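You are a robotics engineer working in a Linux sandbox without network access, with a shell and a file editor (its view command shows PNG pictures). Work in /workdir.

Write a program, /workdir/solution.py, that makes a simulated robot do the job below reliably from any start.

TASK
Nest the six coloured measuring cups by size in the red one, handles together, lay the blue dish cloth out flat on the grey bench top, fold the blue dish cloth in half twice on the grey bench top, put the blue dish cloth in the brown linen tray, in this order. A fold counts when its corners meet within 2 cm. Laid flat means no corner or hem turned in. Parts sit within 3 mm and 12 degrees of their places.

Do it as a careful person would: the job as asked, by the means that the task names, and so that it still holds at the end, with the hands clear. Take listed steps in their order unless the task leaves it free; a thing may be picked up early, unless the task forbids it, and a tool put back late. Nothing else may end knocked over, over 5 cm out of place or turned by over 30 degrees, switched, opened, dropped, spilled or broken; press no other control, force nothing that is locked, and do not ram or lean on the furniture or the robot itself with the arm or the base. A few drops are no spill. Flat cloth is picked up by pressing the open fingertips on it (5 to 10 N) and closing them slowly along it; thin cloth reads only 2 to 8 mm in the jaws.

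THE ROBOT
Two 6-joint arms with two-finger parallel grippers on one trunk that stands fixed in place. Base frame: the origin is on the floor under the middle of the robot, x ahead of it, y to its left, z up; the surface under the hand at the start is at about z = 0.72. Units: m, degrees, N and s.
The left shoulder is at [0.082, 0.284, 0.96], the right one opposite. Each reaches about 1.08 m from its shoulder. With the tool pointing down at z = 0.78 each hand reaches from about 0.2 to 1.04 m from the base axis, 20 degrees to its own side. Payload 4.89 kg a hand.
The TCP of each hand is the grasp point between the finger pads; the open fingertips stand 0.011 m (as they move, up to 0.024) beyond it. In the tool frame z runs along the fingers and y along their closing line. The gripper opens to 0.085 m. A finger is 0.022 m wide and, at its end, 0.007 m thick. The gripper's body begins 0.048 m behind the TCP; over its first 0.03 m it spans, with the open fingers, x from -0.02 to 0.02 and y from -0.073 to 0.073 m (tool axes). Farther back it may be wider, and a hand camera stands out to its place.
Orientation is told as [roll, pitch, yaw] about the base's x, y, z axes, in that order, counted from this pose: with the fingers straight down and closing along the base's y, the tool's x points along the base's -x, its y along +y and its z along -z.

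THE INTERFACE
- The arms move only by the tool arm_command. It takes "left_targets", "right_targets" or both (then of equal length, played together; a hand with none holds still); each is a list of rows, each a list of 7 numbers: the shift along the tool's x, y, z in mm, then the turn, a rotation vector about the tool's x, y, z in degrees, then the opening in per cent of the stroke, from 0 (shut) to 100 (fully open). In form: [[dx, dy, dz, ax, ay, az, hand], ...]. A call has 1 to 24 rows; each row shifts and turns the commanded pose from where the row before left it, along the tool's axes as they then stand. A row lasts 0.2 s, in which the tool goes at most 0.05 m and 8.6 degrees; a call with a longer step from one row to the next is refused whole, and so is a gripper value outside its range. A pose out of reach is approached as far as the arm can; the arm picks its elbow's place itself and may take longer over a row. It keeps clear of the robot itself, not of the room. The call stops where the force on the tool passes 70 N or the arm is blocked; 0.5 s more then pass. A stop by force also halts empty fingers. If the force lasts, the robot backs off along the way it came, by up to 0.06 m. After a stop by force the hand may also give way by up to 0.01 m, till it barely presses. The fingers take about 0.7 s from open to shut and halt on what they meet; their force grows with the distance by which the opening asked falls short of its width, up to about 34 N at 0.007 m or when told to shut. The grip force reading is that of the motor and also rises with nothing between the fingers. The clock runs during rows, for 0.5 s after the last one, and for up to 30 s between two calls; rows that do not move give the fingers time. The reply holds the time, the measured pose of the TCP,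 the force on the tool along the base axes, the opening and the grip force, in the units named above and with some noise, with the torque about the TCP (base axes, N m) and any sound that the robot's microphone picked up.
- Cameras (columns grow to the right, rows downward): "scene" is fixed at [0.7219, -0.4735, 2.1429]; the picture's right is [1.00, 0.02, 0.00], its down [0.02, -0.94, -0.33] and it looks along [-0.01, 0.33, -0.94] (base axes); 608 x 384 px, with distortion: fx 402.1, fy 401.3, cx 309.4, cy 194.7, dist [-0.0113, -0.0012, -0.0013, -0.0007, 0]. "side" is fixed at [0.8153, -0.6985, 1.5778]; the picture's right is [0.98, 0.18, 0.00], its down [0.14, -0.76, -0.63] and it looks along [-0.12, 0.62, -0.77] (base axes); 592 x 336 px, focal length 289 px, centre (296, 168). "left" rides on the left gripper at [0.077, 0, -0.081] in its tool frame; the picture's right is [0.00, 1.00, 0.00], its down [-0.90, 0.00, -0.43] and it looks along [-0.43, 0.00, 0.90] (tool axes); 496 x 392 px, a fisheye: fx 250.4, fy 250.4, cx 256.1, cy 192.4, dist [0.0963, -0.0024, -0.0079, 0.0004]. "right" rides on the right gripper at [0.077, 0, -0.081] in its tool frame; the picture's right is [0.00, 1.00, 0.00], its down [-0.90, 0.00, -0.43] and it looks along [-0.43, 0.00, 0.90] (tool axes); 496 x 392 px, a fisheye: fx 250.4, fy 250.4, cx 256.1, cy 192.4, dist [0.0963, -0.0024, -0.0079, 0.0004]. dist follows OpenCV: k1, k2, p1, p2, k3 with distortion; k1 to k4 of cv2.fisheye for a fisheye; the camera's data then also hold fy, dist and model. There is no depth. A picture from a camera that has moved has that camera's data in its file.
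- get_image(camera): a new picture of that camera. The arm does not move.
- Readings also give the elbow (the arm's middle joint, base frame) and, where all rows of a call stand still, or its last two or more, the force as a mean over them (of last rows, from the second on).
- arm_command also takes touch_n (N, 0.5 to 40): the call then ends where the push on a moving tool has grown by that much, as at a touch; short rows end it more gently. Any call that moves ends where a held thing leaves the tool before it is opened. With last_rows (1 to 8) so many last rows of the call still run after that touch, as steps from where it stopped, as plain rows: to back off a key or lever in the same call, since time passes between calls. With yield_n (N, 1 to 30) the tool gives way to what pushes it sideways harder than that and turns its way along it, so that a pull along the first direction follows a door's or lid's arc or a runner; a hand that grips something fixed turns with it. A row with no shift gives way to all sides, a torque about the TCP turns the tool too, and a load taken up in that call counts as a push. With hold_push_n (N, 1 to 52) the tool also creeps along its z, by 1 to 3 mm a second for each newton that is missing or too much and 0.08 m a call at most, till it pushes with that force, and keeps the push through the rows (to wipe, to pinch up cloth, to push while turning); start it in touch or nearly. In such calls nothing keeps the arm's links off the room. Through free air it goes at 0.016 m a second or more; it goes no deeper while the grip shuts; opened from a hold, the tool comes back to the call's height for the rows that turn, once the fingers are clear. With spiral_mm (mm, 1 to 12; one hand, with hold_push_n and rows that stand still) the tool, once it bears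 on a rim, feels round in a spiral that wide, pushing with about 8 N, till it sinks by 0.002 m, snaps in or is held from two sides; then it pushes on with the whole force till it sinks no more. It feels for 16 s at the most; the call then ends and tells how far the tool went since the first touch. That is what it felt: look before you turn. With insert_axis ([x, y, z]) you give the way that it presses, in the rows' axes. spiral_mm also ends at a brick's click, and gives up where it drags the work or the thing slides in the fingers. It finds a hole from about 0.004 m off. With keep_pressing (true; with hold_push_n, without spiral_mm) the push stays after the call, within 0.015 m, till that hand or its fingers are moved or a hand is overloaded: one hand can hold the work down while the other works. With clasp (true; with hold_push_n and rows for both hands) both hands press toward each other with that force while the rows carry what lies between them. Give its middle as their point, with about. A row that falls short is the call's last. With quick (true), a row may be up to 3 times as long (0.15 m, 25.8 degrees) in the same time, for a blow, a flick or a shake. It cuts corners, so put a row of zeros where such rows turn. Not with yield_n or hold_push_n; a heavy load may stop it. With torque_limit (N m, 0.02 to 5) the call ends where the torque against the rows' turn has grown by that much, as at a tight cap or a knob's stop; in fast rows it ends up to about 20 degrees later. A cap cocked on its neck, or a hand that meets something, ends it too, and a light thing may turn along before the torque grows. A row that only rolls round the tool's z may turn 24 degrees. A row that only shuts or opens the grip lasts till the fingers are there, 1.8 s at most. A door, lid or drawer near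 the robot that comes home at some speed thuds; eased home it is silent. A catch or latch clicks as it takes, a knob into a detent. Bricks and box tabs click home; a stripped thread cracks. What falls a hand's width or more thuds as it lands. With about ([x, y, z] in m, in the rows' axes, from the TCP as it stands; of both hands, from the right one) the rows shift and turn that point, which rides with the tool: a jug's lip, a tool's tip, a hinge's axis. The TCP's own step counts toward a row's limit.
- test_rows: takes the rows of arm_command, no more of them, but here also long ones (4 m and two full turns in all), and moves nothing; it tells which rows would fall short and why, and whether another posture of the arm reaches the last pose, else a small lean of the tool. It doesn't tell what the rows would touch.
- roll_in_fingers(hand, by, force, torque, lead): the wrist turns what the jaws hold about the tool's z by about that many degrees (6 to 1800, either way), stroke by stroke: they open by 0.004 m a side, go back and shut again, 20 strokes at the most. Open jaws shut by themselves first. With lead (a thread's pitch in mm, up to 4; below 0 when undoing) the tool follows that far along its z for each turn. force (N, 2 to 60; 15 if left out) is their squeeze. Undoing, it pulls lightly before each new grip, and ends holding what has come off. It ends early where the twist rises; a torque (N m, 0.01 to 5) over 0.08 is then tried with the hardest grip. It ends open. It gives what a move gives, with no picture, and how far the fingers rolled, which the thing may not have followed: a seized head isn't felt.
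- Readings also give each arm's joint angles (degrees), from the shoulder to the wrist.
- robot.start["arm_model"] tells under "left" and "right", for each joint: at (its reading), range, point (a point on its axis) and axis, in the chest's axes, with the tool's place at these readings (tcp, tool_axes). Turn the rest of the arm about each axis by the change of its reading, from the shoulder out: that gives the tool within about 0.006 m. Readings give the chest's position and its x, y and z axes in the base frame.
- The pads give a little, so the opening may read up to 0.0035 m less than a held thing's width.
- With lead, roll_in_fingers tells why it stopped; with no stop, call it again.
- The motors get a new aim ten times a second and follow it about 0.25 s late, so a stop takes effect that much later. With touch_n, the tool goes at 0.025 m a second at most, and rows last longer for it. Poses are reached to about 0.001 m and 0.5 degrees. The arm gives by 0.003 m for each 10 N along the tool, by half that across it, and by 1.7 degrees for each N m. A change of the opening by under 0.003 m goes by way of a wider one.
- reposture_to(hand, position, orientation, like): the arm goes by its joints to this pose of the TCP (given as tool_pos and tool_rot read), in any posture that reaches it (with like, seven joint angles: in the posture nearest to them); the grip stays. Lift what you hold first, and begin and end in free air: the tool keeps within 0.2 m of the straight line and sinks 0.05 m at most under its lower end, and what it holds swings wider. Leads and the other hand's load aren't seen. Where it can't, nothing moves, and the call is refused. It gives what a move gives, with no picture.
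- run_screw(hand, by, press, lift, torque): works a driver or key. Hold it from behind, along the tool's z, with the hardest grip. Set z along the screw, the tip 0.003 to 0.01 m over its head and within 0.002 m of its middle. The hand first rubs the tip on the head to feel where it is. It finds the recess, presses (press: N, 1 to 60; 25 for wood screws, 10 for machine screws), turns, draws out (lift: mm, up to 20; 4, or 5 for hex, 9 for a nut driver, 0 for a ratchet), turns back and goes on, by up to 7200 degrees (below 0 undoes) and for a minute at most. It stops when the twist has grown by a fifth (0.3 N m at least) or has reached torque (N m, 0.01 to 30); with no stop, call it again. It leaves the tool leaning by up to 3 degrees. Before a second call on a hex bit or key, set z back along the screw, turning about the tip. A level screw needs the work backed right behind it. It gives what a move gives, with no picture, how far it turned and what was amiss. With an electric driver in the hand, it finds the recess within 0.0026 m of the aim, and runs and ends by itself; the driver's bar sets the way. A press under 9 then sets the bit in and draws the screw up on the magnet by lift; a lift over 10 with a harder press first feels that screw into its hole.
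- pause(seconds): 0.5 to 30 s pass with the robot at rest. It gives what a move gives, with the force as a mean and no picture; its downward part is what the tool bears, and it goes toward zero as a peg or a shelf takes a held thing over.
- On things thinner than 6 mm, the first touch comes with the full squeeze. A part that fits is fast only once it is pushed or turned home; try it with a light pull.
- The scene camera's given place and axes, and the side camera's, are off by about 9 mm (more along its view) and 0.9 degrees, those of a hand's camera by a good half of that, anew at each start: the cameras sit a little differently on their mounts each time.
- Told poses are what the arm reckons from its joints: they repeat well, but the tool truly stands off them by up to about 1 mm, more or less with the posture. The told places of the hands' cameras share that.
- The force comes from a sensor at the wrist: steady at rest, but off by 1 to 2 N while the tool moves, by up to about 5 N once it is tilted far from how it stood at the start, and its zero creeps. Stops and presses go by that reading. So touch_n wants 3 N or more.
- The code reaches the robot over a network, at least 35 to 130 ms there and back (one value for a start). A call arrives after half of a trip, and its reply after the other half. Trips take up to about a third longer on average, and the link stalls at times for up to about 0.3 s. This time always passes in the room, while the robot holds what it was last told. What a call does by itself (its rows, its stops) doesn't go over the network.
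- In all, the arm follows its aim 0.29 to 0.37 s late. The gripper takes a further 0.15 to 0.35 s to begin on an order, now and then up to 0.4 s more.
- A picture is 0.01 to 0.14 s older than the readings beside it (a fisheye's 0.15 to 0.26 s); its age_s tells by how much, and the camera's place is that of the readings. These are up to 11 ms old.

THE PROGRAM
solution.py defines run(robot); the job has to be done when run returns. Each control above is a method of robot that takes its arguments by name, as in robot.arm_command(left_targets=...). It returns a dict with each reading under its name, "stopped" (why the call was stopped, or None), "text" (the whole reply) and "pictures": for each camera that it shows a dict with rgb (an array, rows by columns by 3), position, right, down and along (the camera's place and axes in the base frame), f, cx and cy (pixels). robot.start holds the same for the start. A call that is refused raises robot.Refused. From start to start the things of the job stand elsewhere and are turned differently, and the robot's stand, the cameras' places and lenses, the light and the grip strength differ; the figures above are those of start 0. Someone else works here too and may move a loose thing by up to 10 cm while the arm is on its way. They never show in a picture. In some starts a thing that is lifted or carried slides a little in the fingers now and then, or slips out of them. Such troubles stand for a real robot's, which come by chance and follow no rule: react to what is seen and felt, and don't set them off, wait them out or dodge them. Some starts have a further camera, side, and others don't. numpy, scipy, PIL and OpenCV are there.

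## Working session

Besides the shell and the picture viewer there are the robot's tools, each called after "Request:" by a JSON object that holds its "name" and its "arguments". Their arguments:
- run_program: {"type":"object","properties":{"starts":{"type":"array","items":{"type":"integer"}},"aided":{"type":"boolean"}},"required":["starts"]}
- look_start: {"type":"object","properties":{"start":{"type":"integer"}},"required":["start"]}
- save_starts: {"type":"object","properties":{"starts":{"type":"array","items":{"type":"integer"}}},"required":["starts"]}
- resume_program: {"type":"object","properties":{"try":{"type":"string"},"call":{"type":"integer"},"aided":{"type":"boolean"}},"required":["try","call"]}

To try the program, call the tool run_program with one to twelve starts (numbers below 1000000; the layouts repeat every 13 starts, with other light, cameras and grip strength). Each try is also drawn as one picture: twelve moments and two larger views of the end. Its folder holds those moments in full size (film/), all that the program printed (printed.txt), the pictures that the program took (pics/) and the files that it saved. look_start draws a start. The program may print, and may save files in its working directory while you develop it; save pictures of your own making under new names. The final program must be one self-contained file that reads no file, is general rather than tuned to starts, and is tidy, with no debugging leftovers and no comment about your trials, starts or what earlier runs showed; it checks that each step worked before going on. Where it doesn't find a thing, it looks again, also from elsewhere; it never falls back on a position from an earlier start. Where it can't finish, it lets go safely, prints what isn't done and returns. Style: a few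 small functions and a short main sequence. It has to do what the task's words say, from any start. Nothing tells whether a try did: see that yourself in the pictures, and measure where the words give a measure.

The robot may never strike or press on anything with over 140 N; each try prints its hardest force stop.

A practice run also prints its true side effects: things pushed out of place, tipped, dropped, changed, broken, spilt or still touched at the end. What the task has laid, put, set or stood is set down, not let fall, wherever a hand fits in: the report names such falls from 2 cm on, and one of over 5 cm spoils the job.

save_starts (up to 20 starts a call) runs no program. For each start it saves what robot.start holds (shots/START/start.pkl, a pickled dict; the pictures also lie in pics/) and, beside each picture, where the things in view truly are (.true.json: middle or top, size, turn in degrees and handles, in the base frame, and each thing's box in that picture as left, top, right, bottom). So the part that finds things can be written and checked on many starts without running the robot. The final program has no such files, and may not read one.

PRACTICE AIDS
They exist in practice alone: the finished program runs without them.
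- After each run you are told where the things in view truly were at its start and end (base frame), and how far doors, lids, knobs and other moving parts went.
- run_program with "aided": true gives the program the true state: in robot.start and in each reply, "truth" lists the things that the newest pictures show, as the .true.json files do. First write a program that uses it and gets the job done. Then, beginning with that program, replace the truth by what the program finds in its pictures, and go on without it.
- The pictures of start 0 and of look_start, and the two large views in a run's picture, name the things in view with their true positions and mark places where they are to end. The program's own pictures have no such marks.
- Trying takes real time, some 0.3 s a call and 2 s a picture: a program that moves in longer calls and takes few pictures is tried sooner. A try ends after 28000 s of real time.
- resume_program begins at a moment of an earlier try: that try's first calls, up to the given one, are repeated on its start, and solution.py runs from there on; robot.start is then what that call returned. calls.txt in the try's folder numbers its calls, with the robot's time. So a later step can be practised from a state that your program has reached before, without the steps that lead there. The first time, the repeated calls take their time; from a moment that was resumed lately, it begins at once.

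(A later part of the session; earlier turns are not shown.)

```bash
cd /workdir; cat src/calib.py src/eyes.py src/cloth_see.py src/cloth_do.py
```

```text
CAMERA_AT = np.array([0.077, 0.0, -0.081])
CAMERA_AXES = Rot.from_euler("xz", [-25.5, 90], degrees=True).as_matrix()
PAD_EDGES = [((11, 44.6, 8.9), (11, 48.6, 8.9), (0, 0, -1), 4),       # ends (mm, tool frame), inward, points
             ((6, 42.75, 11.1), (-6, 42.75, 11.1), (0, 1, 0), 6),
             ((-9.6, 42.6, 4), (-9.7, 42.6, -20), (1, 0, 0), 10),
             ((11, 50, 7.5), (11, 50, 5.5), (0, -1, 0), 3)]


def mounted(pos, rot, mount):
    """Place and axes of a hand camera for a tool pose and the camera's offset on its mount."""
    return pos + rot @ (CAMERA_AT + mount[:3]), rot @ Rot.from_rotvec(mount[3:]).as_matrix() @ CAMERA_AXES


def value_at(image, uv):
    return ndimage.map_coordinates(image, [uv[..., 1], uv[..., 0]], order=1, mode="nearest")


def pad_outline():
    """Points on the outline of the open finger pads, with the directions along it and into the pad."""
    points, along, inward = [], [], []
    for side in (np.array([1, 1, 1]), np.array([1, -1, 1])):
        for a, b, inside, count in PAD_EDGES:
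            points.append(np.linspace(a, b, count) * side / 1000)
            along.append(np.tile(unit(np.subtract(b, a)) * side, (count, 1)))
            inward.append(np.tile(inside * side, (count, 1)))
    return np.vstack(points), np.vstack(along), np.vstack(inward)


def edge_normals(view, points, along, inward):
    """Pixels of outline points, and the picture directions that lead outward across the outline."""
    uv = view.pixels(points)
    tangent = view.pixels(points + 1e-4 * along) - uv
    normal = tangent[:, ::-1] * [1, -1] / np.maximum(np.linalg.norm(tangent, axis=1, keepdims=True), 1e-12)
    inside = view.pixels(points + 1e-4 * inward) - uv
    return uv, -normal * np.sign(np.sum(normal * inside, axis=1, keepdims=True))


def find_mount(picture):
    """A hand camera's offset on its mount (shift, turn) from where the open fingers show, and the misfit."""
    view = View(picture)
    light = cv2.GaussianBlur(view.rgb.max(axis=2).astype(np.float32), (0, 0), 0.8)
    pads = pad_outline()

    def outline(mount):
        view.pos, view.axes = mounted(np.zeros(3), np.eye(3), mount)
        return edge_normals(view, *pads)

    def contrast(mount):
        uv, normal = outline(mount)
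        ratio = (value_at(light, uv + 2.5 * normal) + 5) / (value_at(light, uv - 2.5 * normal) + 5)
        return np.log(ratio).clip(-1, 0.7).sum()

    span = np.arange(-0.012, 0.0121, 0.0015)
    mount = max((np.array([x, y, 1.4 * z, 0, 0, 0]) for x in span for y in span for z in span[::2]), key=contrast)
    steps = np.arange(-4, 4.1, 0.25)
    for _ in range(4):
        uv, normal = outline(mount)
        slope = np.gradient(value_at(light, uv[:, None] + steps[:, None] * normal[:, None]), axis=1)
        slope = np.maximum(slope - 0.5 * slope.max(axis=1, keepdims=True), 1e-9)
        seen = uv + normal * (slope @ steps / slope.sum(axis=1))[:, None]
        mount, left = solve(lambda m: np.sum((outline(m)[0] - seen) * normal, axis=1), mount, 0.4,
                            prior=(np.zeros(6), np.repeat([80.0, 100.0], 3)))
    return mount, np.mean(np.abs(left))


PARK = {"left": np.array([0.52, 0.40, 1.0]), "right": np.array([0.52, -0.40, 1.0])}
SIGHT = np.array([-0.14, 0.0, 0.99])   # the middle of what a hand camera sees past its fingers, in tool axes


def other(hand):
    return HANDS[hand == "left"]


class Rig(Arms):
    """The arms with their hand cameras."""

    def __init__(self, robot):
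        super().__init__(robot)
        self.mount = {h: find_mount(robot.start["pictures"][h]) for h in HANDS}

    def view(self, hand):
        """A new picture of a hand's camera, placed by the best mount found so far."""
        picture = self.picture(hand)
        if self.mount[hand][1] > 0.22 and self.width(hand) > STROKE - 0.0003:
            self.mount[hand] = min(self.mount[hand], find_mount(picture), key=lambda found: found[1])
        view = View(picture)
        view.pos, view.axes = mounted(self.pos(hand), self.rot(hand), self.mount[hand][0])
        return view

    def look(self, hand, target, distance, yaw=0.0, park=True):
        """Looks at a point from as straight above as the arm reaches; the other hand gets out of the way."""
        axis = np.cross(unit(level(target - ARM_BASE[hand])), UP)
        for lean in range(0, 50, 2):
            rot = turn(axis, lean) @ down(yaw) @ turn([0, 1, 0], 8)
            pos = target - rot @ (distance * SIGHT + CAMERA_AT)
            if reaches(hand, pos, rot):
                break
        paths = {hand: [(pos, rot, STROKE)] + STILL * 2}
        if park:
            paths[other(hand)] = [(PARK[other(hand)], down(), None)]
        self.move(paths)
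        return self.view(hand)


SIDE = 0.33                            # the cloth's side
CELL = 0.002                           # grain of the top views
Corner = namedtuple("Corner", "pos hems kind fit")     # hems: along the stripes, then across them


def stripes(across):
    """How blue the cloth is at this distance from the hem that has a blue stripe."""
    return np.clip((0.0128 - np.abs((across + 0.0042 + 0.0198) % 0.0396 - 0.0198)) / 0.004 + 0.5, 0, 1)


def blueness(rgb):
    """From 0 to 1 for each pixel: how much it has the blue of the cloth."""
    logs = np.log(rgb.astype(np.float32) + 6)
    logs -= np.median(logs[::4, ::4].reshape(-1, 3) - logs[::4, ::4, 1].reshape(-1, 1), axis=0)
    tint = np.minimum(logs[..., 2] - logs[..., 0], 3.0 * (logs[..., 1] - logs[..., 0]))
    return np.clip((cv2.GaussianBlur(tint, (0, 0), 0.5) - 0.15) / 0.42, 0, 1)


def disc(radius):
    size = 2 * int(round(radius / CELL)) + 1
    return cv2.getStructuringElement(cv2.MORPH_ELLIPSE, (size, size))


class TopView:
    """The cloth as seen from straight above, on a grid round a point of the bench."""

    def __init__(self, view, middle, reach=0.32):
        count = int(reach / CELL)
        self.origin = np.asarray(middle, float) - [count * CELL, count * CELL, 0]
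        self.points = self.place(np.stack(np.mgrid[:2 * count + 1, :2 * count + 1], -1))
        blue = view.sample(self.points, blueness(view.rgb))
        solid = cv2.morphologyEx((blue > 0.6).astype(np.uint8), cv2.MORPH_OPEN, np.ones((2, 2), np.uint8))
        labels, count = ndimage.label(cv2.morphologyEx(solid, cv2.MORPH_CLOSE, disc(0.014)))
        sizes = np.bincount(labels.ravel(), minlength=2)[1:]
        self.mask = ndimage.binary_fill_holes(labels == 1 + sizes.argmax())
        self.blue = blue * cv2.dilate(self.mask.astype(np.uint8), disc(0.024))
        self.area = self.mask.sum() * CELL ** 2
        self.body = self.points[self.mask]

    def place(self, cells):
        cells = np.asarray(cells, float)
        return self.origin + np.concatenate([cells * CELL, np.zeros_like(cells[..., :1])], -1)

    def at(self, points, image=None):
        cells = (np.asarray(points) - self.origin)[..., 1::-1] / CELL
        return value_at(self.blue if image is None else image, cells)


def corner_pattern(along, across, kind):
    """Expected blue and its weight round a corner, by the distances from its two hems."""
    inside = np.clip(along / 0.004 + 0.5, 0, 1) * np.clip(across / 0.004 + 0.5, 0, 1)
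    weight = (np.minimum(along, across) > -0.028) & (np.maximum(along, across) < 0.075) & (along + across < 0.095)
    return inside * stripes(SIDE - across if kind else across), weight * (0.4 + (np.hypot(along, across) < 0.04))


def refine_corner(top, pos, angle, kind, hand):
    """The corner nearest to a rough guess, with how well it fits (1 is perfect)."""
    along, across = np.meshgrid(*[np.arange(-0.027, 0.075, CELL)] * 2)
    blue, weight = corner_pattern(along, across, kind)
    along, across, blue, weight = (v[weight > 0] for v in (along, across, blue, weight))
    soft = cv2.GaussianBlur(top.blue, (0, 0), 0.6)

    def hems(x):
        return heading(np.degrees(x[2])), heading(np.degrees(x[2]) + 90 * hand)

    def misfit(x):
        first, second = hems(x)
        return top.at([x[0], x[1], 0] + along[:, None] * first + across[:, None] * second, soft) - blue

    x, left = solve(misfit, np.array([pos[0], pos[1], np.radians(angle)]), 0.5, rounds=6)
    return Corner(np.array([x[0], x[1], pos[2]]), hems(x), kind, 1 - np.average(left ** 2, weights=weight) / 0.25)


def find_corners(top, least=0.6):
    """The corners that lie open on the bench, best first."""
    rows, cols = np.nonzero(top.mask)
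    if not len(rows):
        return []
    padded = np.pad(top.blue, 60)[rows.min():rows.max() + 121, cols.min():cols.max() + 121][::2, ::2]
    offsets = np.stack(np.mgrid[-22:23, -22:23], -1) * 2 * CELL
    scores, guesses = [], []
    for angle, kind, hand in itertools.product(range(0, 360, 6), (0, 1), (1, -1)):
        blue, weight = corner_pattern(offsets @ heading(angle)[:2], offsets @ heading(angle + 90 * hand)[:2], kind)
        error = (cv2.matchTemplate(padded ** 2, weight.astype(np.float32), cv2.TM_CCORR) + np.sum(weight * blue ** 2)
                 - 2 * cv2.matchTemplate(padded, (weight * blue).astype(np.float32), cv2.TM_CCORR))
        scores.append(1 - error / weight.sum() / 0.25)
        guesses.append((angle, kind, hand))
    best, which = np.max(scores, axis=0), np.argmax(scores, axis=0)
    peaks = np.argwhere((best == ndimage.maximum_filter(best, 9)) & (best > least - 0.15))
    corners = [refine_corner(top, top.place(2 * cell + [rows.min() - 16, cols.min() - 16]), *guesses[which[tuple(cell)]])
               for cell in peaks]
    kept = []
    for corner in sorted(corners, key=lambda c: -c.fit):
        if corner.fit > least and all(np.linalg.norm(corner.pos - c.pos) > 0.05 for c in kept):
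            kept.append(corner)
    return kept


def find_tips(top):
    """The points where the cloth's outline sticks out, as (place, direction into the cloth, bluntness)."""
    outline = max(cv2.findContours(top.mask.astype(np.uint8), cv2.RETR_EXTERNAL, cv2.CHAIN_APPROX_NONE)[0], key=len)
    cells = outline[:, 0, ::-1]
    window = disc(0.05).astype(np.float32)
    cover = cv2.filter2D(top.mask.astype(np.float32), -1, window / window.sum())[cells[:, 0], cells[:, 1]]
    tips = []
    for i in np.argsort(cover):
        place = top.place(cells[i])
        if cover[i] < 0.52 and all(np.linalg.norm(place - tip[0]) > 0.06 for tip in tips):
            near = top.body[np.linalg.norm(top.body - place, axis=1) < 0.055]
            tips.append((place, unit(near.mean(axis=0) - place), cover[i]))
    return tips


# A pinch: where the fingers meet, the way from the outer to the inner finger, the gap to start from,
# the way that the cloth's body lies (for a corner), and how promising it is.
Grip = namedtuple("Grip", "pos inward gap body worth")
PINCH_GAP = 0.05


def corner_grip(corner, hem):
    """A pinch that closes along one hem of a corner."""
    along, body = corner.hems[hem], corner.hems[1 - hem]
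    return Grip(corner.pos + (0.006 + PINCH_GAP) * along + 0.008 * body, along, PINCH_GAP, body, corner.fit)


def tip_grip(place, inward, bluntness):
    return Grip(place + 0.03 * inward, inward, 0.044, None, 1.05 - bluntness)


def start_of(grip):
    """Where the TCP begins a pinch: a corner is drawn in towards the inner finger, which stays in place."""
    return grip.pos - grip.inward * grip.gap / 2 * (grip.body is not None)


def pinch_axes(hand, grip, final_yaw=0.0):
    """Tool axes for a pinch, such that the hand has the final yaw once the cloth is spanned along y."""
    yaw = bearing(grip.inward) + 90 * OUTWARD[hand] + final_yaw
    if grip.body is None:
        yaw = wrap(2 * yaw) / 2
    return leaned(hand, grip.pos + 0.06 * UP, down(yaw), grip.inward, 24)


def tip_pose(place, rot, gap, height=0.0):
    """The TCP's position with the fingertips' lowest edge that high over a place."""
    return place + (height + 0.011 * abs(rot[2, 0])) * UP - tip_reach(gap) * rot[:, 2]


def pinch(rig, grips, axes, force=7):
    """Presses the open fingertips on the cloth and closes them; tells whether each hand has caught it."""
    rig.move({h: [(tip_pose(start_of(g), axes[h], g.gap, 0.10), axes[h], g.gap),
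                  (tip_pose(start_of(g), axes[h], g.gap, 0.006), None, None)] for h, g in grips.items()})
    paths = {}
    for h, g in grips.items():
        shift = g.pos - start_of(g)
        paths[h] = STILL * 3 + [(rig.pos(h) + shift * np.clip((i - 1) / 8, 0, 1), None, g.gap * max(1 - i / 8, 0))
                                for i in range(1, 10)] + STILL
    rig.move(paths, hold_push_n=force)
    say('pinch', {h: (rig.width(h), rig.pos(h).tolist(), rig.force(h).tolist()) for h in grips}, rig.now['time_s'], rig.now['stopped'])
    return {h: rig.width(h) > 0.0006 for h in grips}


def spread_open(rig, grips, force=3):
    """Opens the pinches while pressing lightly, so that the outer fingers smooth the corners out."""
    paths = {}
    for h in grips:
        out = rig.rot(h)[:, 1] * np.sign(rig.rot(h)[1, 1]) * OUTWARD[h] * PINCH_GAP / 2
        paths[h] = STILL * 2 + [(rig.pos(h) + out * np.clip((i - 1) / 6, 0, 1), None, PINCH_GAP * min(i / 6, 1))
                                for i in range(1, 8)]
    rig.move(paths, hold_push_n=force)
    rig.move({h: [(rig.pos(h) + 0.09 * UP, None, None)] for h in grips})


def usable(hand, grip, bench):
    """Whether a hand can make this pinch, on the bench top and clear of the tray."""
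    rot = pinch_axes(hand, grip)
    fingers = [start_of(grip) + s * grip.inward * (grip.gap / 2 + 0.007) + t * np.cross(UP, grip.inward)
               for s in (-1, 1) for t in (-0.011, 0.011)]
    return reaches(hand, grip.pos + 0.06 * UP, rot) and all(bench.free(p) > 0.001 for p in fingers)


def corner_pairs(corners):
    """Pairs of pinches on two corners that look like the ends of one hem."""
    for a, b in itertools.permutations(corners, 2):
        way, span = unit(b.pos - a.pos), np.linalg.norm(b.pos - a.pos)
        for hem in (0, 1):
            straight = min(a.hems[hem] @ way, -b.hems[hem] @ way)
            if 0.2 < span < SIDE + 0.02 and straight > 0.6 and a.hems[1 - hem] @ b.hems[1 - hem] > 0:
                worth = 0.4 + 0.2 * straight + 0.1 * ((a.kind == b.kind) == (hem == 0))
                yield {"left": corner_grip(a, hem), "right": corner_grip(b, hem)}, worth


def choose_grips(top, corners, bench, held):
    """The most promising two pinches for opening the cloth further; held are the places last let go of."""
    tips = [tip_grip(*tip) for tip in find_tips(top)]
    tips += [Grip(c.pos + 0.022 * (c.hems[0] + c.hems[1]), unit(c.hems[0] + c.hems[1]), 0.044, None, c.fit)
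             for c in corners]
    pairs = list(corner_pairs(corners)) + [({"left": a, "right": b}, 0) for a, b in itertools.permutations(tips, 2)]

    def promise(pair):
        grips, worth = pair
        apart = grips["left"].pos - grips["right"].pos
        again = sum(np.linalg.norm(g.pos - p) < 0.09 for g in grips.values() for p in held)
        return (worth + sum(g.worth for g in grips.values()) - 0.25 * again + 0.1 * unit(apart)[1]
                + min(np.linalg.norm(apart), 0.24) - 5 * max(np.linalg.norm(apart) - SIDE, 0))

    for grips, _ in sorted(pairs, key=promise, reverse=True):
        if (grips["left"].pos[1] > grips["right"].pos[1] and all(usable(h, g, bench) for h, g in grips.items())
                and room_between({h: (g.pos, pinch_axes(h, g)) for h, g in grips.items()}) > 0.01):
            return grips


def both(bench, x, height, span, pitch=0.0, gap=None):
    """A waypoint for each hand, side by side over the lane with the fingertips at x and that high."""
    points = {}
    for h in HANDS:
        tip = np.array([x, bench.lane + OUTWARD[h] * span / 2, bench.z + height])
        rot = down(0, pitch)
        for _ in range(2):
            rot = leaned(h, tip - 0.024 * rot[:, 2], down(0, pitch), np.array([0.0, 1.0, 0.0]))
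        points[h] = (tip - 0.024 * rot[:, 2], rot, gap)
    return points


def together(*points):
    return {h: [p[h] for p in points] for h in HANDS}


def pull_taut(rig, most):
    """Parts the hands until the cloth between them is taut; gives their distance."""
    span = rig.pos("left")[1] - rig.pos("right")[1]
    if span < most - 0.005:
        stopped = rig.move({h: [(rig.pos(h) + [0, OUTWARD[h] * (most - span) / 2, 0], None, None)] for h in HANDS},
                           step=0.003, touch_n=3)
        span = rig.pos("left")[1] - rig.pos("right")[1]
        say('taut', span, stopped, rig.force('left'), rig.force('right'))
        span -= 0.012 * bool(stopped)
    return span
```

```bash
cd /workdir; cat src/dbg.py src/exp5.py src/exph.py src/exp6.py mk.sh mock.py zoom.py tops.py logsheet.py sheet.py
```

```text
import pickle, time
LOG = []
def say(*a):
    with open('out.txt', 'a') as f:
        print(*[np.round(x, 4).tolist() if isinstance(x, (np.ndarray, float)) else x for x in a], file=f)
def cloth(arms):
    for th in getattr(arms, 'shot', arms.now).get('truth', []):
        if th['name'] == 'blue dish cloth':
            return th
def thing(arms, name):
    for th in arms.robot.start.get('truth', []) + getattr(arms, 'shot', {}).get('truth', []):
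        if th['name'] == name:
            return th
def snap(arms, cam, tag):
    p = arms.picture(cam)
    LOG.append((tag, cam, {**arms.now, **arms.shot}))
    c = cloth(arms)
    say('pic', len(LOG) - 1, tag, cam, arms.now['time_s'], c and (c['own_corners'], c['lies_open'], c['top_z']))
    pickle.dump(LOG, open('log.pkl', 'wb'))
    return c
_move = Arms.move
def _checked(self, paths, **k):
    s = _move(self, paths, **k)
    for h, path in paths.items():
        goal = [p for p, _, _ in path if p is not None]
        if 'touch_n' not in k and (s or (goal and np.linalg.norm(goal[-1] - self.pos(h)) > 0.012)):
            say('!!SHORT', h, self.now['time_s'], np.array(goal[-1] if goal else [0]), self.pos(h), s, self.now['text'][:200].replace('\n', '|'))
    return s
Arms.move = _checked
def draw(v, top, cs):
    im = v.sample(top.points)[:, :, ::-1].copy()
    px = lambda q: tuple(int(round(a)) for a in ((q - top.origin)[1::-1] / CELL))
    for k in cs:
        for h, col in zip(k.hems, ((0, 255, 0), (255, 0, 255))): cv2.line(im, px(k.pos), px(k.pos + 0.03 * h), col, 1)
        cv2.putText(im, '%d:%d' % (k.kind, k.fit * 100), px(k.pos), 0, 0.35, (0, 0, 0), 1)
    c = cloth(RIG[0])
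    for k in (c['own_corners'] if c else []): cv2.circle(im, px(np.array(k)), 2, (0, 0, 255), -1)
    return im
NPIC = [0]
def mark(im, top, grips, tag):
    px = lambda q: tuple(int(round(a)) for a in ((q - top.origin)[1::-1] / CELL))
    for h, g in (grips or {}).items():
        s = start_of(g); cv2.line(im, px(s - g.inward * g.gap / 2), px(s + g.inward * g.gap / 2), (0, 255, 255) if h == 'left' else (0, 128, 255), 2)
    cv2.imwrite('top_%02d_%s.png' % (NPIC[0], tag), im[20:-20, 20:-20]); NPIC[0] += 1
RIG = []
_view = Rig.view
def _logged(self, hand):
    RIG[:] = [self]
    v = _view(self, hand)
    LOG.append(('view', hand, {**self.now, **self.shot, 'mount': self.mount[hand]}))
    pickle.dump(LOG, open('log.pkl', 'wb'))
    return v
Rig.view = _logged
class Bench:
    def __init__(self, rig):
        b = thing(rig, 'grey bench top')['top']; self.z = 0.72; self.edge = b[0] - 0.345
        tr = thing(rig, 'linen tray'); a = np.radians(tr['yaw'])
        self.tray, self.tray_yaw = np.array(tr['top']), tr['yaw']
        self.board = b[1] + 0.1675 if thing(rig, 'drying board') is None else thing(rig, 'drying board')['centre'][1] - 0.1675
        self.lane = (self.board + tr['top'][1] + 0.11 * (abs(np.cos(a)) + abs(np.sin(a)))) / 2
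    def free(self, p):
        d = p - self.tray
        return min(max(abs(d @ heading(self.tray_yaw)), abs(d @ heading(self.tray_yaw + 90))) - 0.11, p[0] - self.edge + 0.012)
def sides(c):
    oc = np.array(c['own_corners'])
    return np.round(np.linalg.norm(oc - np.roll(oc, 1, 0), axis=1), 3)
def see(rig, bench, x, tag):
    mid = np.array([x, bench.lane, bench.z + 0.001])
    v = rig.look('right', mid, 0.5)
    top = TopView(v, mid); cs = find_corners(top, 0.8)
    im = draw(v, top, cs); c = cloth(rig)
    say('SEE', tag, rig.now['time_s'], 'open', c['lies_open'], sides(c), c['own_corners'], 'area', top.area / SIDE ** 2, [(k.kind, round(float(k.fit), 2), k.pos[:2].round(3).tolist()) for k in cs])
    return top, cs, im
def lay(rig, bench, grips, away, var):
    exact = grips['left'].body is not None
    span = min(np.linalg.norm(grips['left'].pos - grips['right'].pos), 0.28)
    e = bench.edge
    up = {h: (rig.pos(h) + 0.12 * UP, None, None) for h in HANDS}
    x = e + 0.05 if away else 0.88
    rig.move(together(up, both(bench, x, 0.37 if exact else 0.42, span - 0.01)), step=0.04)
    span = pull_taut(rig, 0.235 if exact else 0.28)
    if 'side' in rig.robot.start['pictures']: snap(rig, 'side', 'hang')
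    if away:
        far = max(e + 0.335, 0.84)
        if exact:
            rig.move(together(both(bench, e - 0.04, 0.36, span), both(bench, e - 0.04, 0.27, span), both(bench, e + 0.12, 0.19, span), both(bench, far - 0.06, 0.05, span), both(bench, far, 0.006, span)), step=0.035)
        else:
            rig.move(together(both(bench, e - 0.05, 0.42, span), both(bench, e - 0.05, 0.25, span), both(bench, e + 0.12, 0.13, span), both(bench, e + 0.46, 0.05, span), both(bench, e + 0.36, 0.03, span)), step=0.04)
    else:
        near = max(e + 0.02, 0.50)
        if var == 0:
            rig.move(together(both(bench, x, 0.34, span), both(bench, near + 0.08, 0.08, span), both(bench, near, 0.006, span)), step=0.03)
        elif var == 1:
            rig.move(together(both(bench, x + 0.06, 0.36, span), both(bench, x + 0.06, 0.36, span)))
            rig.move(together(both(bench, x - 0.06, 0.33, span), both(bench, near + 0.12, 0.12, span)), step=0.12, spin=20, quick=True)
            rig.move(together(both(bench, near + 0.05, 0.05, span), both(bench, near, 0.006, span)), step=0.03)
        else:
            rig.move(together(both(bench, x + 0.08, 0.36, span), both(bench, x - 0.1, 0.28, span), both(bench, near + 0.08, 0.12, span), both(bench, near, 0.006, span)), step=0.049)
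    say('laid', away, exact, var, span, [rig.width(h) for h in HANDS])
    held = [level(rig.pos(h)) + bench.z * UP for h in HANDS]
    if exact:
        spread_open(rig, grips)
    else:
        rig.move({h: [(None, None, 0.045), (rig.pos(h) + 0.09 * UP, None, None)] for h in HANDS})
    return held
def run(robot):
    t0 = time.time()
    rig = Rig(robot); bench = Bench(rig)
    var = int(robot.start['left_tool_pos'][0] * 1e4) % 3
    say('edge', bench.edge, 'lane', bench.lane, rig.mount)
    held = []; x = max(bench.edge + 0.2, 0.65)
    for n in range(5):
        top, cs, im = see(rig, bench, x, n)
        grips = choose_grips(top, cs, bench, held) if n < 4 else None
        mark(im, top, grips, 'p%d' % n)
        if grips is None or sides(cloth(rig)).min() > 0.322 and n > 2: break
        ok = pinch(rig, grips, {h: pinch_axes(h, g) for h, g in grips.items()})
        if not all(ok.values()):
            rig.move({h: [(None, None, 0.045), (rig.pos(h) + 0.09 * UP, None, None)] for h in HANDS})
            held = [grips[h].pos for h in HANDS if not ok[h]]
            continue
        g = grips['left']
        away = True if g.body is None else np.cross(g.inward, g.body)[2] < 0
        held = lay(rig, bench, grips, away, var)
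    print(round(time.time() - t0))
class Bench:
    def __init__(self, rig):
        b = thing(rig, 'grey bench top')['top']; self.z = 0.72; self.edge = b[0] - 0.345
        tr = thing(rig, 'linen tray'); a = np.radians(tr['yaw'])
        self.tray, self.tray_yaw = np.array(tr['top']), tr['yaw']
        self.board = b[1] + 0.1675 if thing(rig, 'drying board') is None else thing(rig, 'drying board')['centre'][1] - 0.1675
        self.lane = (self.board + tr['top'][1] + 0.11 * (abs(np.cos(a)) + abs(np.sin(a)))) / 2
    def free(self, p):
        d = p - self.tray
        return min(max(abs(d @ heading(self.tray_yaw)), abs(d @ heading(self.tray_yaw + 90))) - 0.11, p[0] - self.edge + 0.012)
def sides(c):
    oc = np.array(c['own_corners'])
    return np.round(np.linalg.norm(oc - np.roll(oc, 1, 0), axis=1), 3)
def see(rig, bench, x, tag):
    mid = np.array([x, bench.lane, bench.z + 0.001])
    v = rig.look('right', mid, 0.5)
    top = TopView(v, mid); cs = find_corners(top, 0.8)
    im = draw(v, top, cs); c = cloth(rig)
    say('SEE', tag, rig.now['time_s'], 'open', c['lies_open'], sides(c), c['own_corners'], 'area', top.area / SIDE ** 2, [(k.kind, round(float(k.fit), 2), k.pos[:2].round(3).tolist()) for k in cs])
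    return top, cs, im

def fresh(robot):
    robot.start = {**robot.start, **robot.pause(seconds=0.5)}
    rig = Rig.__new__(Rig); Arms.__init__(rig, robot)
    rig.mount = {h: (np.zeros(6), 9) for h in HANDS}
    rig.move({h: [(PARK[h], down(), STROKE)] + STILL * 2 for h in HANDS})
    for h in HANDS:
        rig.view(h); robot.start['truth'] = robot.start.get('truth', []) + rig.shot['truth']
    rig.picture('scene'); robot.start['truth'] += rig.shot['truth']
    return rig
def own(rig):
    return np.array(cloth(rig)['own_corners'])
def flip(rig, grips, goals, pitch, peak, low=0.005):
    paths = {}
    for h, g in grips.items():
        u = unit(level(goals[h] - g.pos)); r0 = rig.rot(h); axis = np.cross(UP, g.body)
        a = rig.pos(h) + 0.024 * r0[:, 2] - 0.011 * r0[:, 0]; b = goals[h] + low * UP
        paths[h] = []
        for t in np.linspace(0, 1, 13)[1:]:
            rot = turn(axis, pitch * min(1.15 * t, 1)) @ down(bearing(g.body))
            e = a + (b - a) * (0.5 * t + 0.25 - 0.25 * np.cos(np.pi * t)) + peak * np.sin(np.pi * t) * UP
            rot = within_roll(h, e - 0.024 * rot[:, 2], rot, -OUTWARD[h])
            paths[h].append((e - 0.024 * rot[:, 2] + 0.011 * rot[:, 0], rot, None))
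    return rig.move(paths)
def run(robot):
    rig = fresh(robot); bench = Bench(rig)
    top, cs, im = see(rig, bench, 0.68, 'flat')
    cs = sorted(cs[:4], key=lambda c: -c.pos[0]); far = sorted(cs[:2], key=lambda c: -c.pos[1]); near = sorted(cs[2:], key=lambda c: -c.pos[1])
    grips = {h: corner_grip(c, int(abs(c.hems[1][1]) > 0.7)) for h, c in zip(HANDS, far)}
    goals = {h: c.pos + (0.006 + PINCH_GAP) * grips[h].inward - 0.019 * grips[h].body for h, c in zip(HANDS, near)}
    mark(im, top, grips, 'flat')
    axes = {h: within_roll(h, start_of(g), down(bearing(g.body)), -OUTWARD[h]) for h, g in grips.items()}
    pinch(rig, grips, axes)
    flip(rig, grips, goals, 65, 0.12)
    rig.move({h: STILL * 2 for h in HANDS})
    snap(rig, 'side', 'down'); snap(rig, 'left', 'down'); snap(rig, 'right', 'down')
    rig.move({h: [(rig.pos(h) - g.inward * 0.02 * i / 4, None, 0.045 * i / 4) for i in range(1, 5)] + STILL for h, g in grips.items()})
    snap(rig, 'left', 'open'); snap(rig, 'right', 'open')
    rig.move({h: [(rig.pos(h) + 0.045 * g.body + 0.005 * UP, None, None), (rig.pos(h) + 0.05 * g.body + 0.1 * UP, None, None)] for h, g in grips.items()}, step=0.02)
    snap(rig, 'left', 'back'); snap(rig, 'right', 'back')
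    top, cs, im = see(rig, bench, 0.62, 'fold'); mark(im, top, None, 'fold')
#!/bin/bash
# mk.sh extra files...  -> solution.py ; lib0.py
cd /workdir
CORE="src/base.py src/cam.py src/reach.py src/calib.py src/eyes.py src/cloth_see.py src/cloth_do.py"
cat $CORE > lib0.py
cat $CORE "$@" > solution.py
python -c "import ast;ast.parse(open('solution.py').read())"
"""Kinematic smoke test: mock.py START [flat] -- runs solution.py on a fake robot with a planar picture of the start."""
import sys, os, pickle, json, glob, runpy
sys.path.insert(0, '/workdir')
from lib0 import *
n = int(sys.argv[1]); mode = sys.argv[2] if len(sys.argv) > 2 else 'heap'
S = pickle.load(open(f'/workdir/shots/{n}/start.pkl', 'rb'))
T = {}
for f in glob.glob(f'/workdir/shots/{n}/pics/*.true.json'):
    for t in json.load(open(f))['things']: T[t['name']] = t
class Refused(Exception): pass
class Mock:
    Refused = Refused
    def __init__(s):
        s.start = dict(S); s.start['truth'] = list(T.values()); s.now = {k: v for k, v in S.items() if k != 'pictures'}; s.calls = 0
        s.pose = {h: [np.array(S[h + '_tool_pos']), down(*np.array(S[h + '_tool_rot'])[::-1])] for h in HANDS}
    def reply(s, **k):
        s.calls += 1
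        if s.calls > 1500: raise SystemExit('too many calls')
        for h in HANDS:
            s.now[h + '_tool_pos'] = s.pose[h][0].tolist(); s.now[h + '_tool_rot'] = Rot.from_matrix(s.pose[h][1] @ DOWN).as_euler('xyz', degrees=True).tolist()
        return {**s.now, 'stopped': None, 'text': '', 'pictures': {}, 'truth': s.start['truth'], **k}
    def arm_command(s, left_targets=None, right_targets=None, quick=False, **k):
        assert set(k) <= {'touch_n', 'hold_push_n', 'last_rows', 'yield_n', 'spiral_mm', 'keep_pressing', 'about', 'insert_axis'}, k
        R = {h: r for h, r in zip(HANDS, (left_targets, right_targets)) if r is not None}
        assert len({len(r) for r in R.values()}) == 1 and 1 <= len(next(iter(R.values()))) <= 24
        json.dumps(R); json.dumps(k)
        for i in range(len(next(iter(R.values())))):
            for h, rows in R.items():
                r = np.array(rows[i]); f = 3 if quick else 1
                assert np.linalg.norm(r[:3]) <= 50 * f and np.linalg.norm(r[3:6]) <= 8.6 * f and 0 <= r[6] <= 100, r
                p, m = s.pose[h]; s.pose[h] = [p + m @ r[:3] / 1000, m @ Rot.from_rotvec(r[3:6], degrees=True).as_matrix()]
                s.now[h + '_finger_gap'] = max(r[6] / 100 * 0.0852, 0.002)
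                j = list(s.now[h + '_joint angles']); j[-1] -= OUTWARD[h] * r[5]; s.now[h + '_joint angles'] = j
                if abs(j[-1]) > 178 and False or abs(wrist_roll(h, *s.pose[h])) > 175: print('roll', s.calls, h)
                if stretch(h, *s.pose[h]) > 0.815: print('reach', s.calls, h, s.pose[h][0].round(3), round(stretch(h, *s.pose[h]), 3))
            if room_between(s.pose) < 0: print('crowd', s.calls, round(room_between(s.pose), 3), [s.pose[h][0].round(2) for h in HANDS])
            s.now['time_s'] += 0.2
        s.now['time_s'] += 0.6
        return s.reply()
    def pause(s, seconds): return s.reply()
    def get_image(s, camera):
        p = dict(S['pictures'][camera])
        if camera in HANDS:
            mount = find_mount(p)[0] if camera not in MOUNT else MOUNT[camera]; MOUNT[camera] = mount
            v = View(p); v.pos, v.axes = mounted(*s.pose[camera], mount)
            h, w = v.rgb.shape[:2]; pts = v.on_plane(np.stack(np.meshgrid(np.arange(w), np.arange(h)), -1), 0.73)
            im = View(S['pictures']['side' if 'side' in S['pictures'] else 'scene']).sample(pts)
            if mode == 'flat':
                c = np.array(T['blue dish cloth']['centre']); u = (pts - c) @ heading(3) + SIDE / 2; t = (pts - c) @ heading(93) + SIDE / 2
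                inside = (u > 0) & (u < SIDE) & (t > 0) & (t < SIDE); b = stripes(t)[..., None]
                im[inside] = (b * [48, 79, 130] + (1 - b) * 150)[inside]
            p['rgb'] = im
        return {'pictures': {camera: p}, 'truth': s.start['truth']}
MOUNT = {}
os.makedirs('/tmp/mock', exist_ok=True); os.chdir('/tmp/mock'); os.system('rm -f /tmp/mock/*')
m = Mock(); runpy.run_path('/workdir/solution.py')['run'](m); print('calls', m.calls, 'time', round(m.now['time_s']))
"""zoom.py OUT COLS SCALE run:idx[:x,y,reach] ... rectified pictures of logged views"""
import sys,pickle
from lib0 import *
from sheet import sheet
def logged(run,idx):
    tag,cam,r=pickle.load(open('runs/'+run+'/log.pkl','rb'))[idx]
    v=View(r['pictures'][cam])
    if 'mount' in r:
        ro=r[cam+'_tool_rot']; v.pos,v.axes=mounted(np.array(r[cam+'_tool_pos']),down(ro[2],ro[1],ro[0]),r['mount'][0])
    return v,r
if __name__=='__main__':
    ims=[];labs=[]
    for a in sys.argv[4:]:
        p=a.split(':'); v,r=logged(p[0],int(p[1]))
        c=[t for t in r.get('truth',[]) if t['name']=='blue dish cloth']
        x,y,R=map(float,p[2].split(',')) if len(p)>2 else (*c[0]['centre'][:2],0.21)
        g=np.stack(np.meshgrid(np.arange(x-R,x+R,R/210),np.arange(y-R,y+R,R/210),indexing='ij'),-1)
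        im=v.sample(np.dstack([g,np.full(g.shape[:2],0.721)]))[:,:,::-1].copy()
        for k in (c[0]['own_corners'] if c else []): cv2.circle(im,(int((k[1]-y+R)*210/R),int((k[0]-x+R)*210/R)),3,(0,0,255),1)
        ims.append(im);labs.append(a)
    sheet(ims,sys.argv[1],int(sys.argv[2]),float(sys.argv[3]),labs)
import sys,glob,cv2,numpy as np
# tops.py OUT SCALE pattern rundirs : one row per run
out,scale,pat=sys.argv[1],float(sys.argv[2]),sys.argv[3]
rows=[]
for d in sys.argv[4:]:
    fs=sorted(f for p in pat.split(',') for f in glob.glob(d+'/top_*_'+p+'.png')); r=[]
    for f in fs:
        im=cv2.resize(cv2.imread(f),(int(281*scale),)*2,interpolation=cv2.INTER_AREA)
        cv2.putText(im,d.split('start')[-1]+' '+f.split('top_')[-1][:-4],(2,12),0,0.42,(0,0,255),1); r.append(im)
    if r: rows.append(np.hstack(r))
W=1900; lines=[]
for r in rows:
    for k in range(0,r.shape[1],W//r.shape[0]*r.shape[0]):
        part=r[:,k:k+W//r.shape[0]*r.shape[0]]
        if lines and lines[-1].shape[1]+part.shape[1]+8<=W and k==0: lines[-1]=np.hstack([lines[-1],np.full((part.shape[0],8,3),255,np.uint8),part])
        else: lines.append(part)
w=max(l.shape[1] for l in lines)
cv2.imwrite(out,np.vstack([np.pad(l,((0,2),(0,w-l.shape[1]),(0,0))) for l in lines]))
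import sys,pickle,cv2
from sheet import sheet
out,cols,scale=sys.argv[1],int(sys.argv[2]),float(sys.argv[3])
tags=None if sys.argv[4]=='all' else sys.argv[4].split(',')
ims=[];labs=[]
for d in sys.argv[5:]:
    for i,(tag,cam,r) in enumerate(pickle.load(open(d+'/log.pkl','rb'))):
        if tags is None or tag in tags or tag+':'+cam in tags or any(t.endswith('*') and tag.startswith(t[:-1]) for t in tags):
            im=r['pictures'][cam]['rgb'][:,:,::-1].copy()
            if im.shape[1]>500: im=im[:,(im.shape[1]-496)//2:][:,:496].copy()
            ims.append(im);labs.append(f"{d.split('start')[-1]} #{i} {tag} {cam}")
sheet(ims,out,cols,scale,labs)
import sys, cv2, numpy as np, glob
def sheet(files, out, cols=3, scale=1.0, labels=None):
    ims=[]
    for i,f in enumerate(files):
        im=cv2.imread(f) if isinstance(f,str) else f
        im=cv2.resize(im,None,fx=scale,fy=scale,interpolation=cv2.INTER_CUBIC if scale>1 else cv2.INTER_AREA)
        lab=labels[i] if labels else (f.split('/')[-1][:-4] if isinstance(f,str) else str(i))
        cv2.putText(im,lab,(4,16),0,0.5,(0,0,255),1,cv2.LINE_AA)
        ims.append(im)
    h=max(i.shape[0] for i in ims); w=max(i.shape[1] for i in ims)
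    rows=-(-len(ims)//cols)
    big=np.zeros((rows*h,cols*w,3),np.uint8)
    for k,im in enumerate(ims):
        big[k//cols*h:k//cols*h+im.shape[0],k%cols*w:k%cols*w+im.shape[1]]=im
    cv2.imwrite(out,big)
if __name__=='__main__':
    sheet(sys.argv[4:],sys.argv[1],int(sys.argv[2]),float(sys.argv[3]))
```

```bash
cd /workdir; ls runs runs/010_start8 runs/010_start8/film view; cat runs/010_start8/out.txt | cut -c1-400; python logsheet.py view/a.png 4 0.95 all runs/010_start8
```

```text
runs:
002_start0
003_start0
004_start1
004_start8
004_start9
005_start0
005_start1
005_start11
005_start12
005_start2
005_start3
005_start6
005_start7
005_start8
005_start9
006_start7
007_start1
007_start10
007_start11
007_start12
007_start5
007_start6
007_start7
007_start8
008_start1
008_start10
008_start11
008_start12
008_start5
008_start6
008_start7
008_start8
009_start8
010_start8

runs/010_start8:
calls.txt
film
film.png
log.pkl
out.txt
pics
printed.txt
solution.py
top_00_flat.png
top_01_fold.png

runs/010_start8/film:
00_120s.png
01_120s.png
02_126s.png
03_126s.png
04_135s.png
05_135s.png
06_144s.png
07_144s.png
08_155s.png
09_155s.png
10_156s.png
11_156s.png

view:
a.png
b.png
c.png
l0.png
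left0.png
right0.png
sc0.png
sc1.png
SEE flat 129.1 open 1.0 [0.328, 0.327, 0.333, 0.33] [[0.848, -0.23, 0.721], [0.521, -0.231, 0.73], [0.513, 0.102, 0.721], [0.843, 0.098, 0.726]] area 0.9773 [(1, 0.99, [0.517, 0.1]), (1, 0.99, [0.521, -0.236]), (0, 0.96, [0.849, -0.227]), (0, 0.93, [0.847, 0.096])]
pinch {'left': (0.0024, [0.8391, 0.0383, 0.7455], [-0.9, -0.8, 7.0]), 'right': (0.002, [0.8407, -0.1726, 0.7461], [0.0, -1.9, 7.7])} 140.7 None
pic 3 down side 145.1 ([[0.558, -0.173, 0.734], [0.521, -0.232, 0.73], [0.499, 0.102, 0.721], [0.556, 0.05, 0.734]], 0.46, 0.76)
pic 4 down left 145.1 ([[0.558, -0.173, 0.734], [0.521, -0.232, 0.73], [0.499, 0.102, 0.721], [0.556, 0.05, 0.734]], 0.46, 0.76)
pic 5 down right 145.1 ([[0.558, -0.173, 0.734], [0.521, -0.232, 0.73], [0.499, 0.102, 0.721], [0.556, 0.05, 0.734]], 0.46, 0.76)
pic 6 open left 147.3 ([[0.563, -0.228, 0.731], [0.521, -0.239, 0.723], [0.496, 0.098, 0.721], [0.552, 0.09, 0.748]], 0.46, 0.748)
pic 7 open right 147.3 ([[0.563, -0.228, 0.731], [0.521, -0.239, 0.723], [0.496, 0.098, 0.721], [0.552, 0.09, 0.748]], 0.46, 0.748)
!!SHORT left 149.2 [0.4684, 0.0663, 0.8426] [0.4729, 0.0665, 0.7535] None time_s: 149.2|left_tool_pos: [0.4729, 0.0665, 0.7535]|left_tool_rot: [-0.1, 65.1, 179.5]|left_force: [3.0, 0.4, -1.3]|left_torque: [-0.02, 0.01, 0.0]|left_finger_gap: 0.0456|left_grip_force: 0.1|left_
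!!SHORT right 149.2 [0.4718, -0.1991, 0.8431] [0.4767, -0.1989, 0.7488] None time_s: 149.2|left_tool_pos: [0.4729, 0.0665, 0.7535]|left_tool_rot: [-0.1, 65.1, 179.5]|left_force: [3.0, 0.4, -1.3]|left_torque: [-0.02, 0.01, 0.0]|left_finger_gap: 0.0456|left_grip_force: 0.1|left_
pic 8 back left 149.2 ([[0.548, -0.221, 0.727], [0.507, -0.231, 0.727], [0.456, 0.095, 0.721], [0.525, 0.079, 0.725]], 0.47, 0.739)
pic 9 back right 149.2 ([[0.548, -0.221, 0.727], [0.507, -0.231, 0.727], [0.456, 0.095, 0.721], [0.525, 0.079, 0.726]], 0.47, 0.739)
SEE fold 156.3 open 0.47 [0.301, 0.042, 0.33, 0.071] [[0.548, -0.221, 0.727], [0.507, -0.231, 0.727], [0.456, 0.095, 0.721], [0.525, 0.079, 0.726]] area 0.3965 [(1, 0.99, [0.644, -0.217]), (1, 0.99, [0.594, 0.122]), (0, 0.94, [0.514, -0.233])]
```

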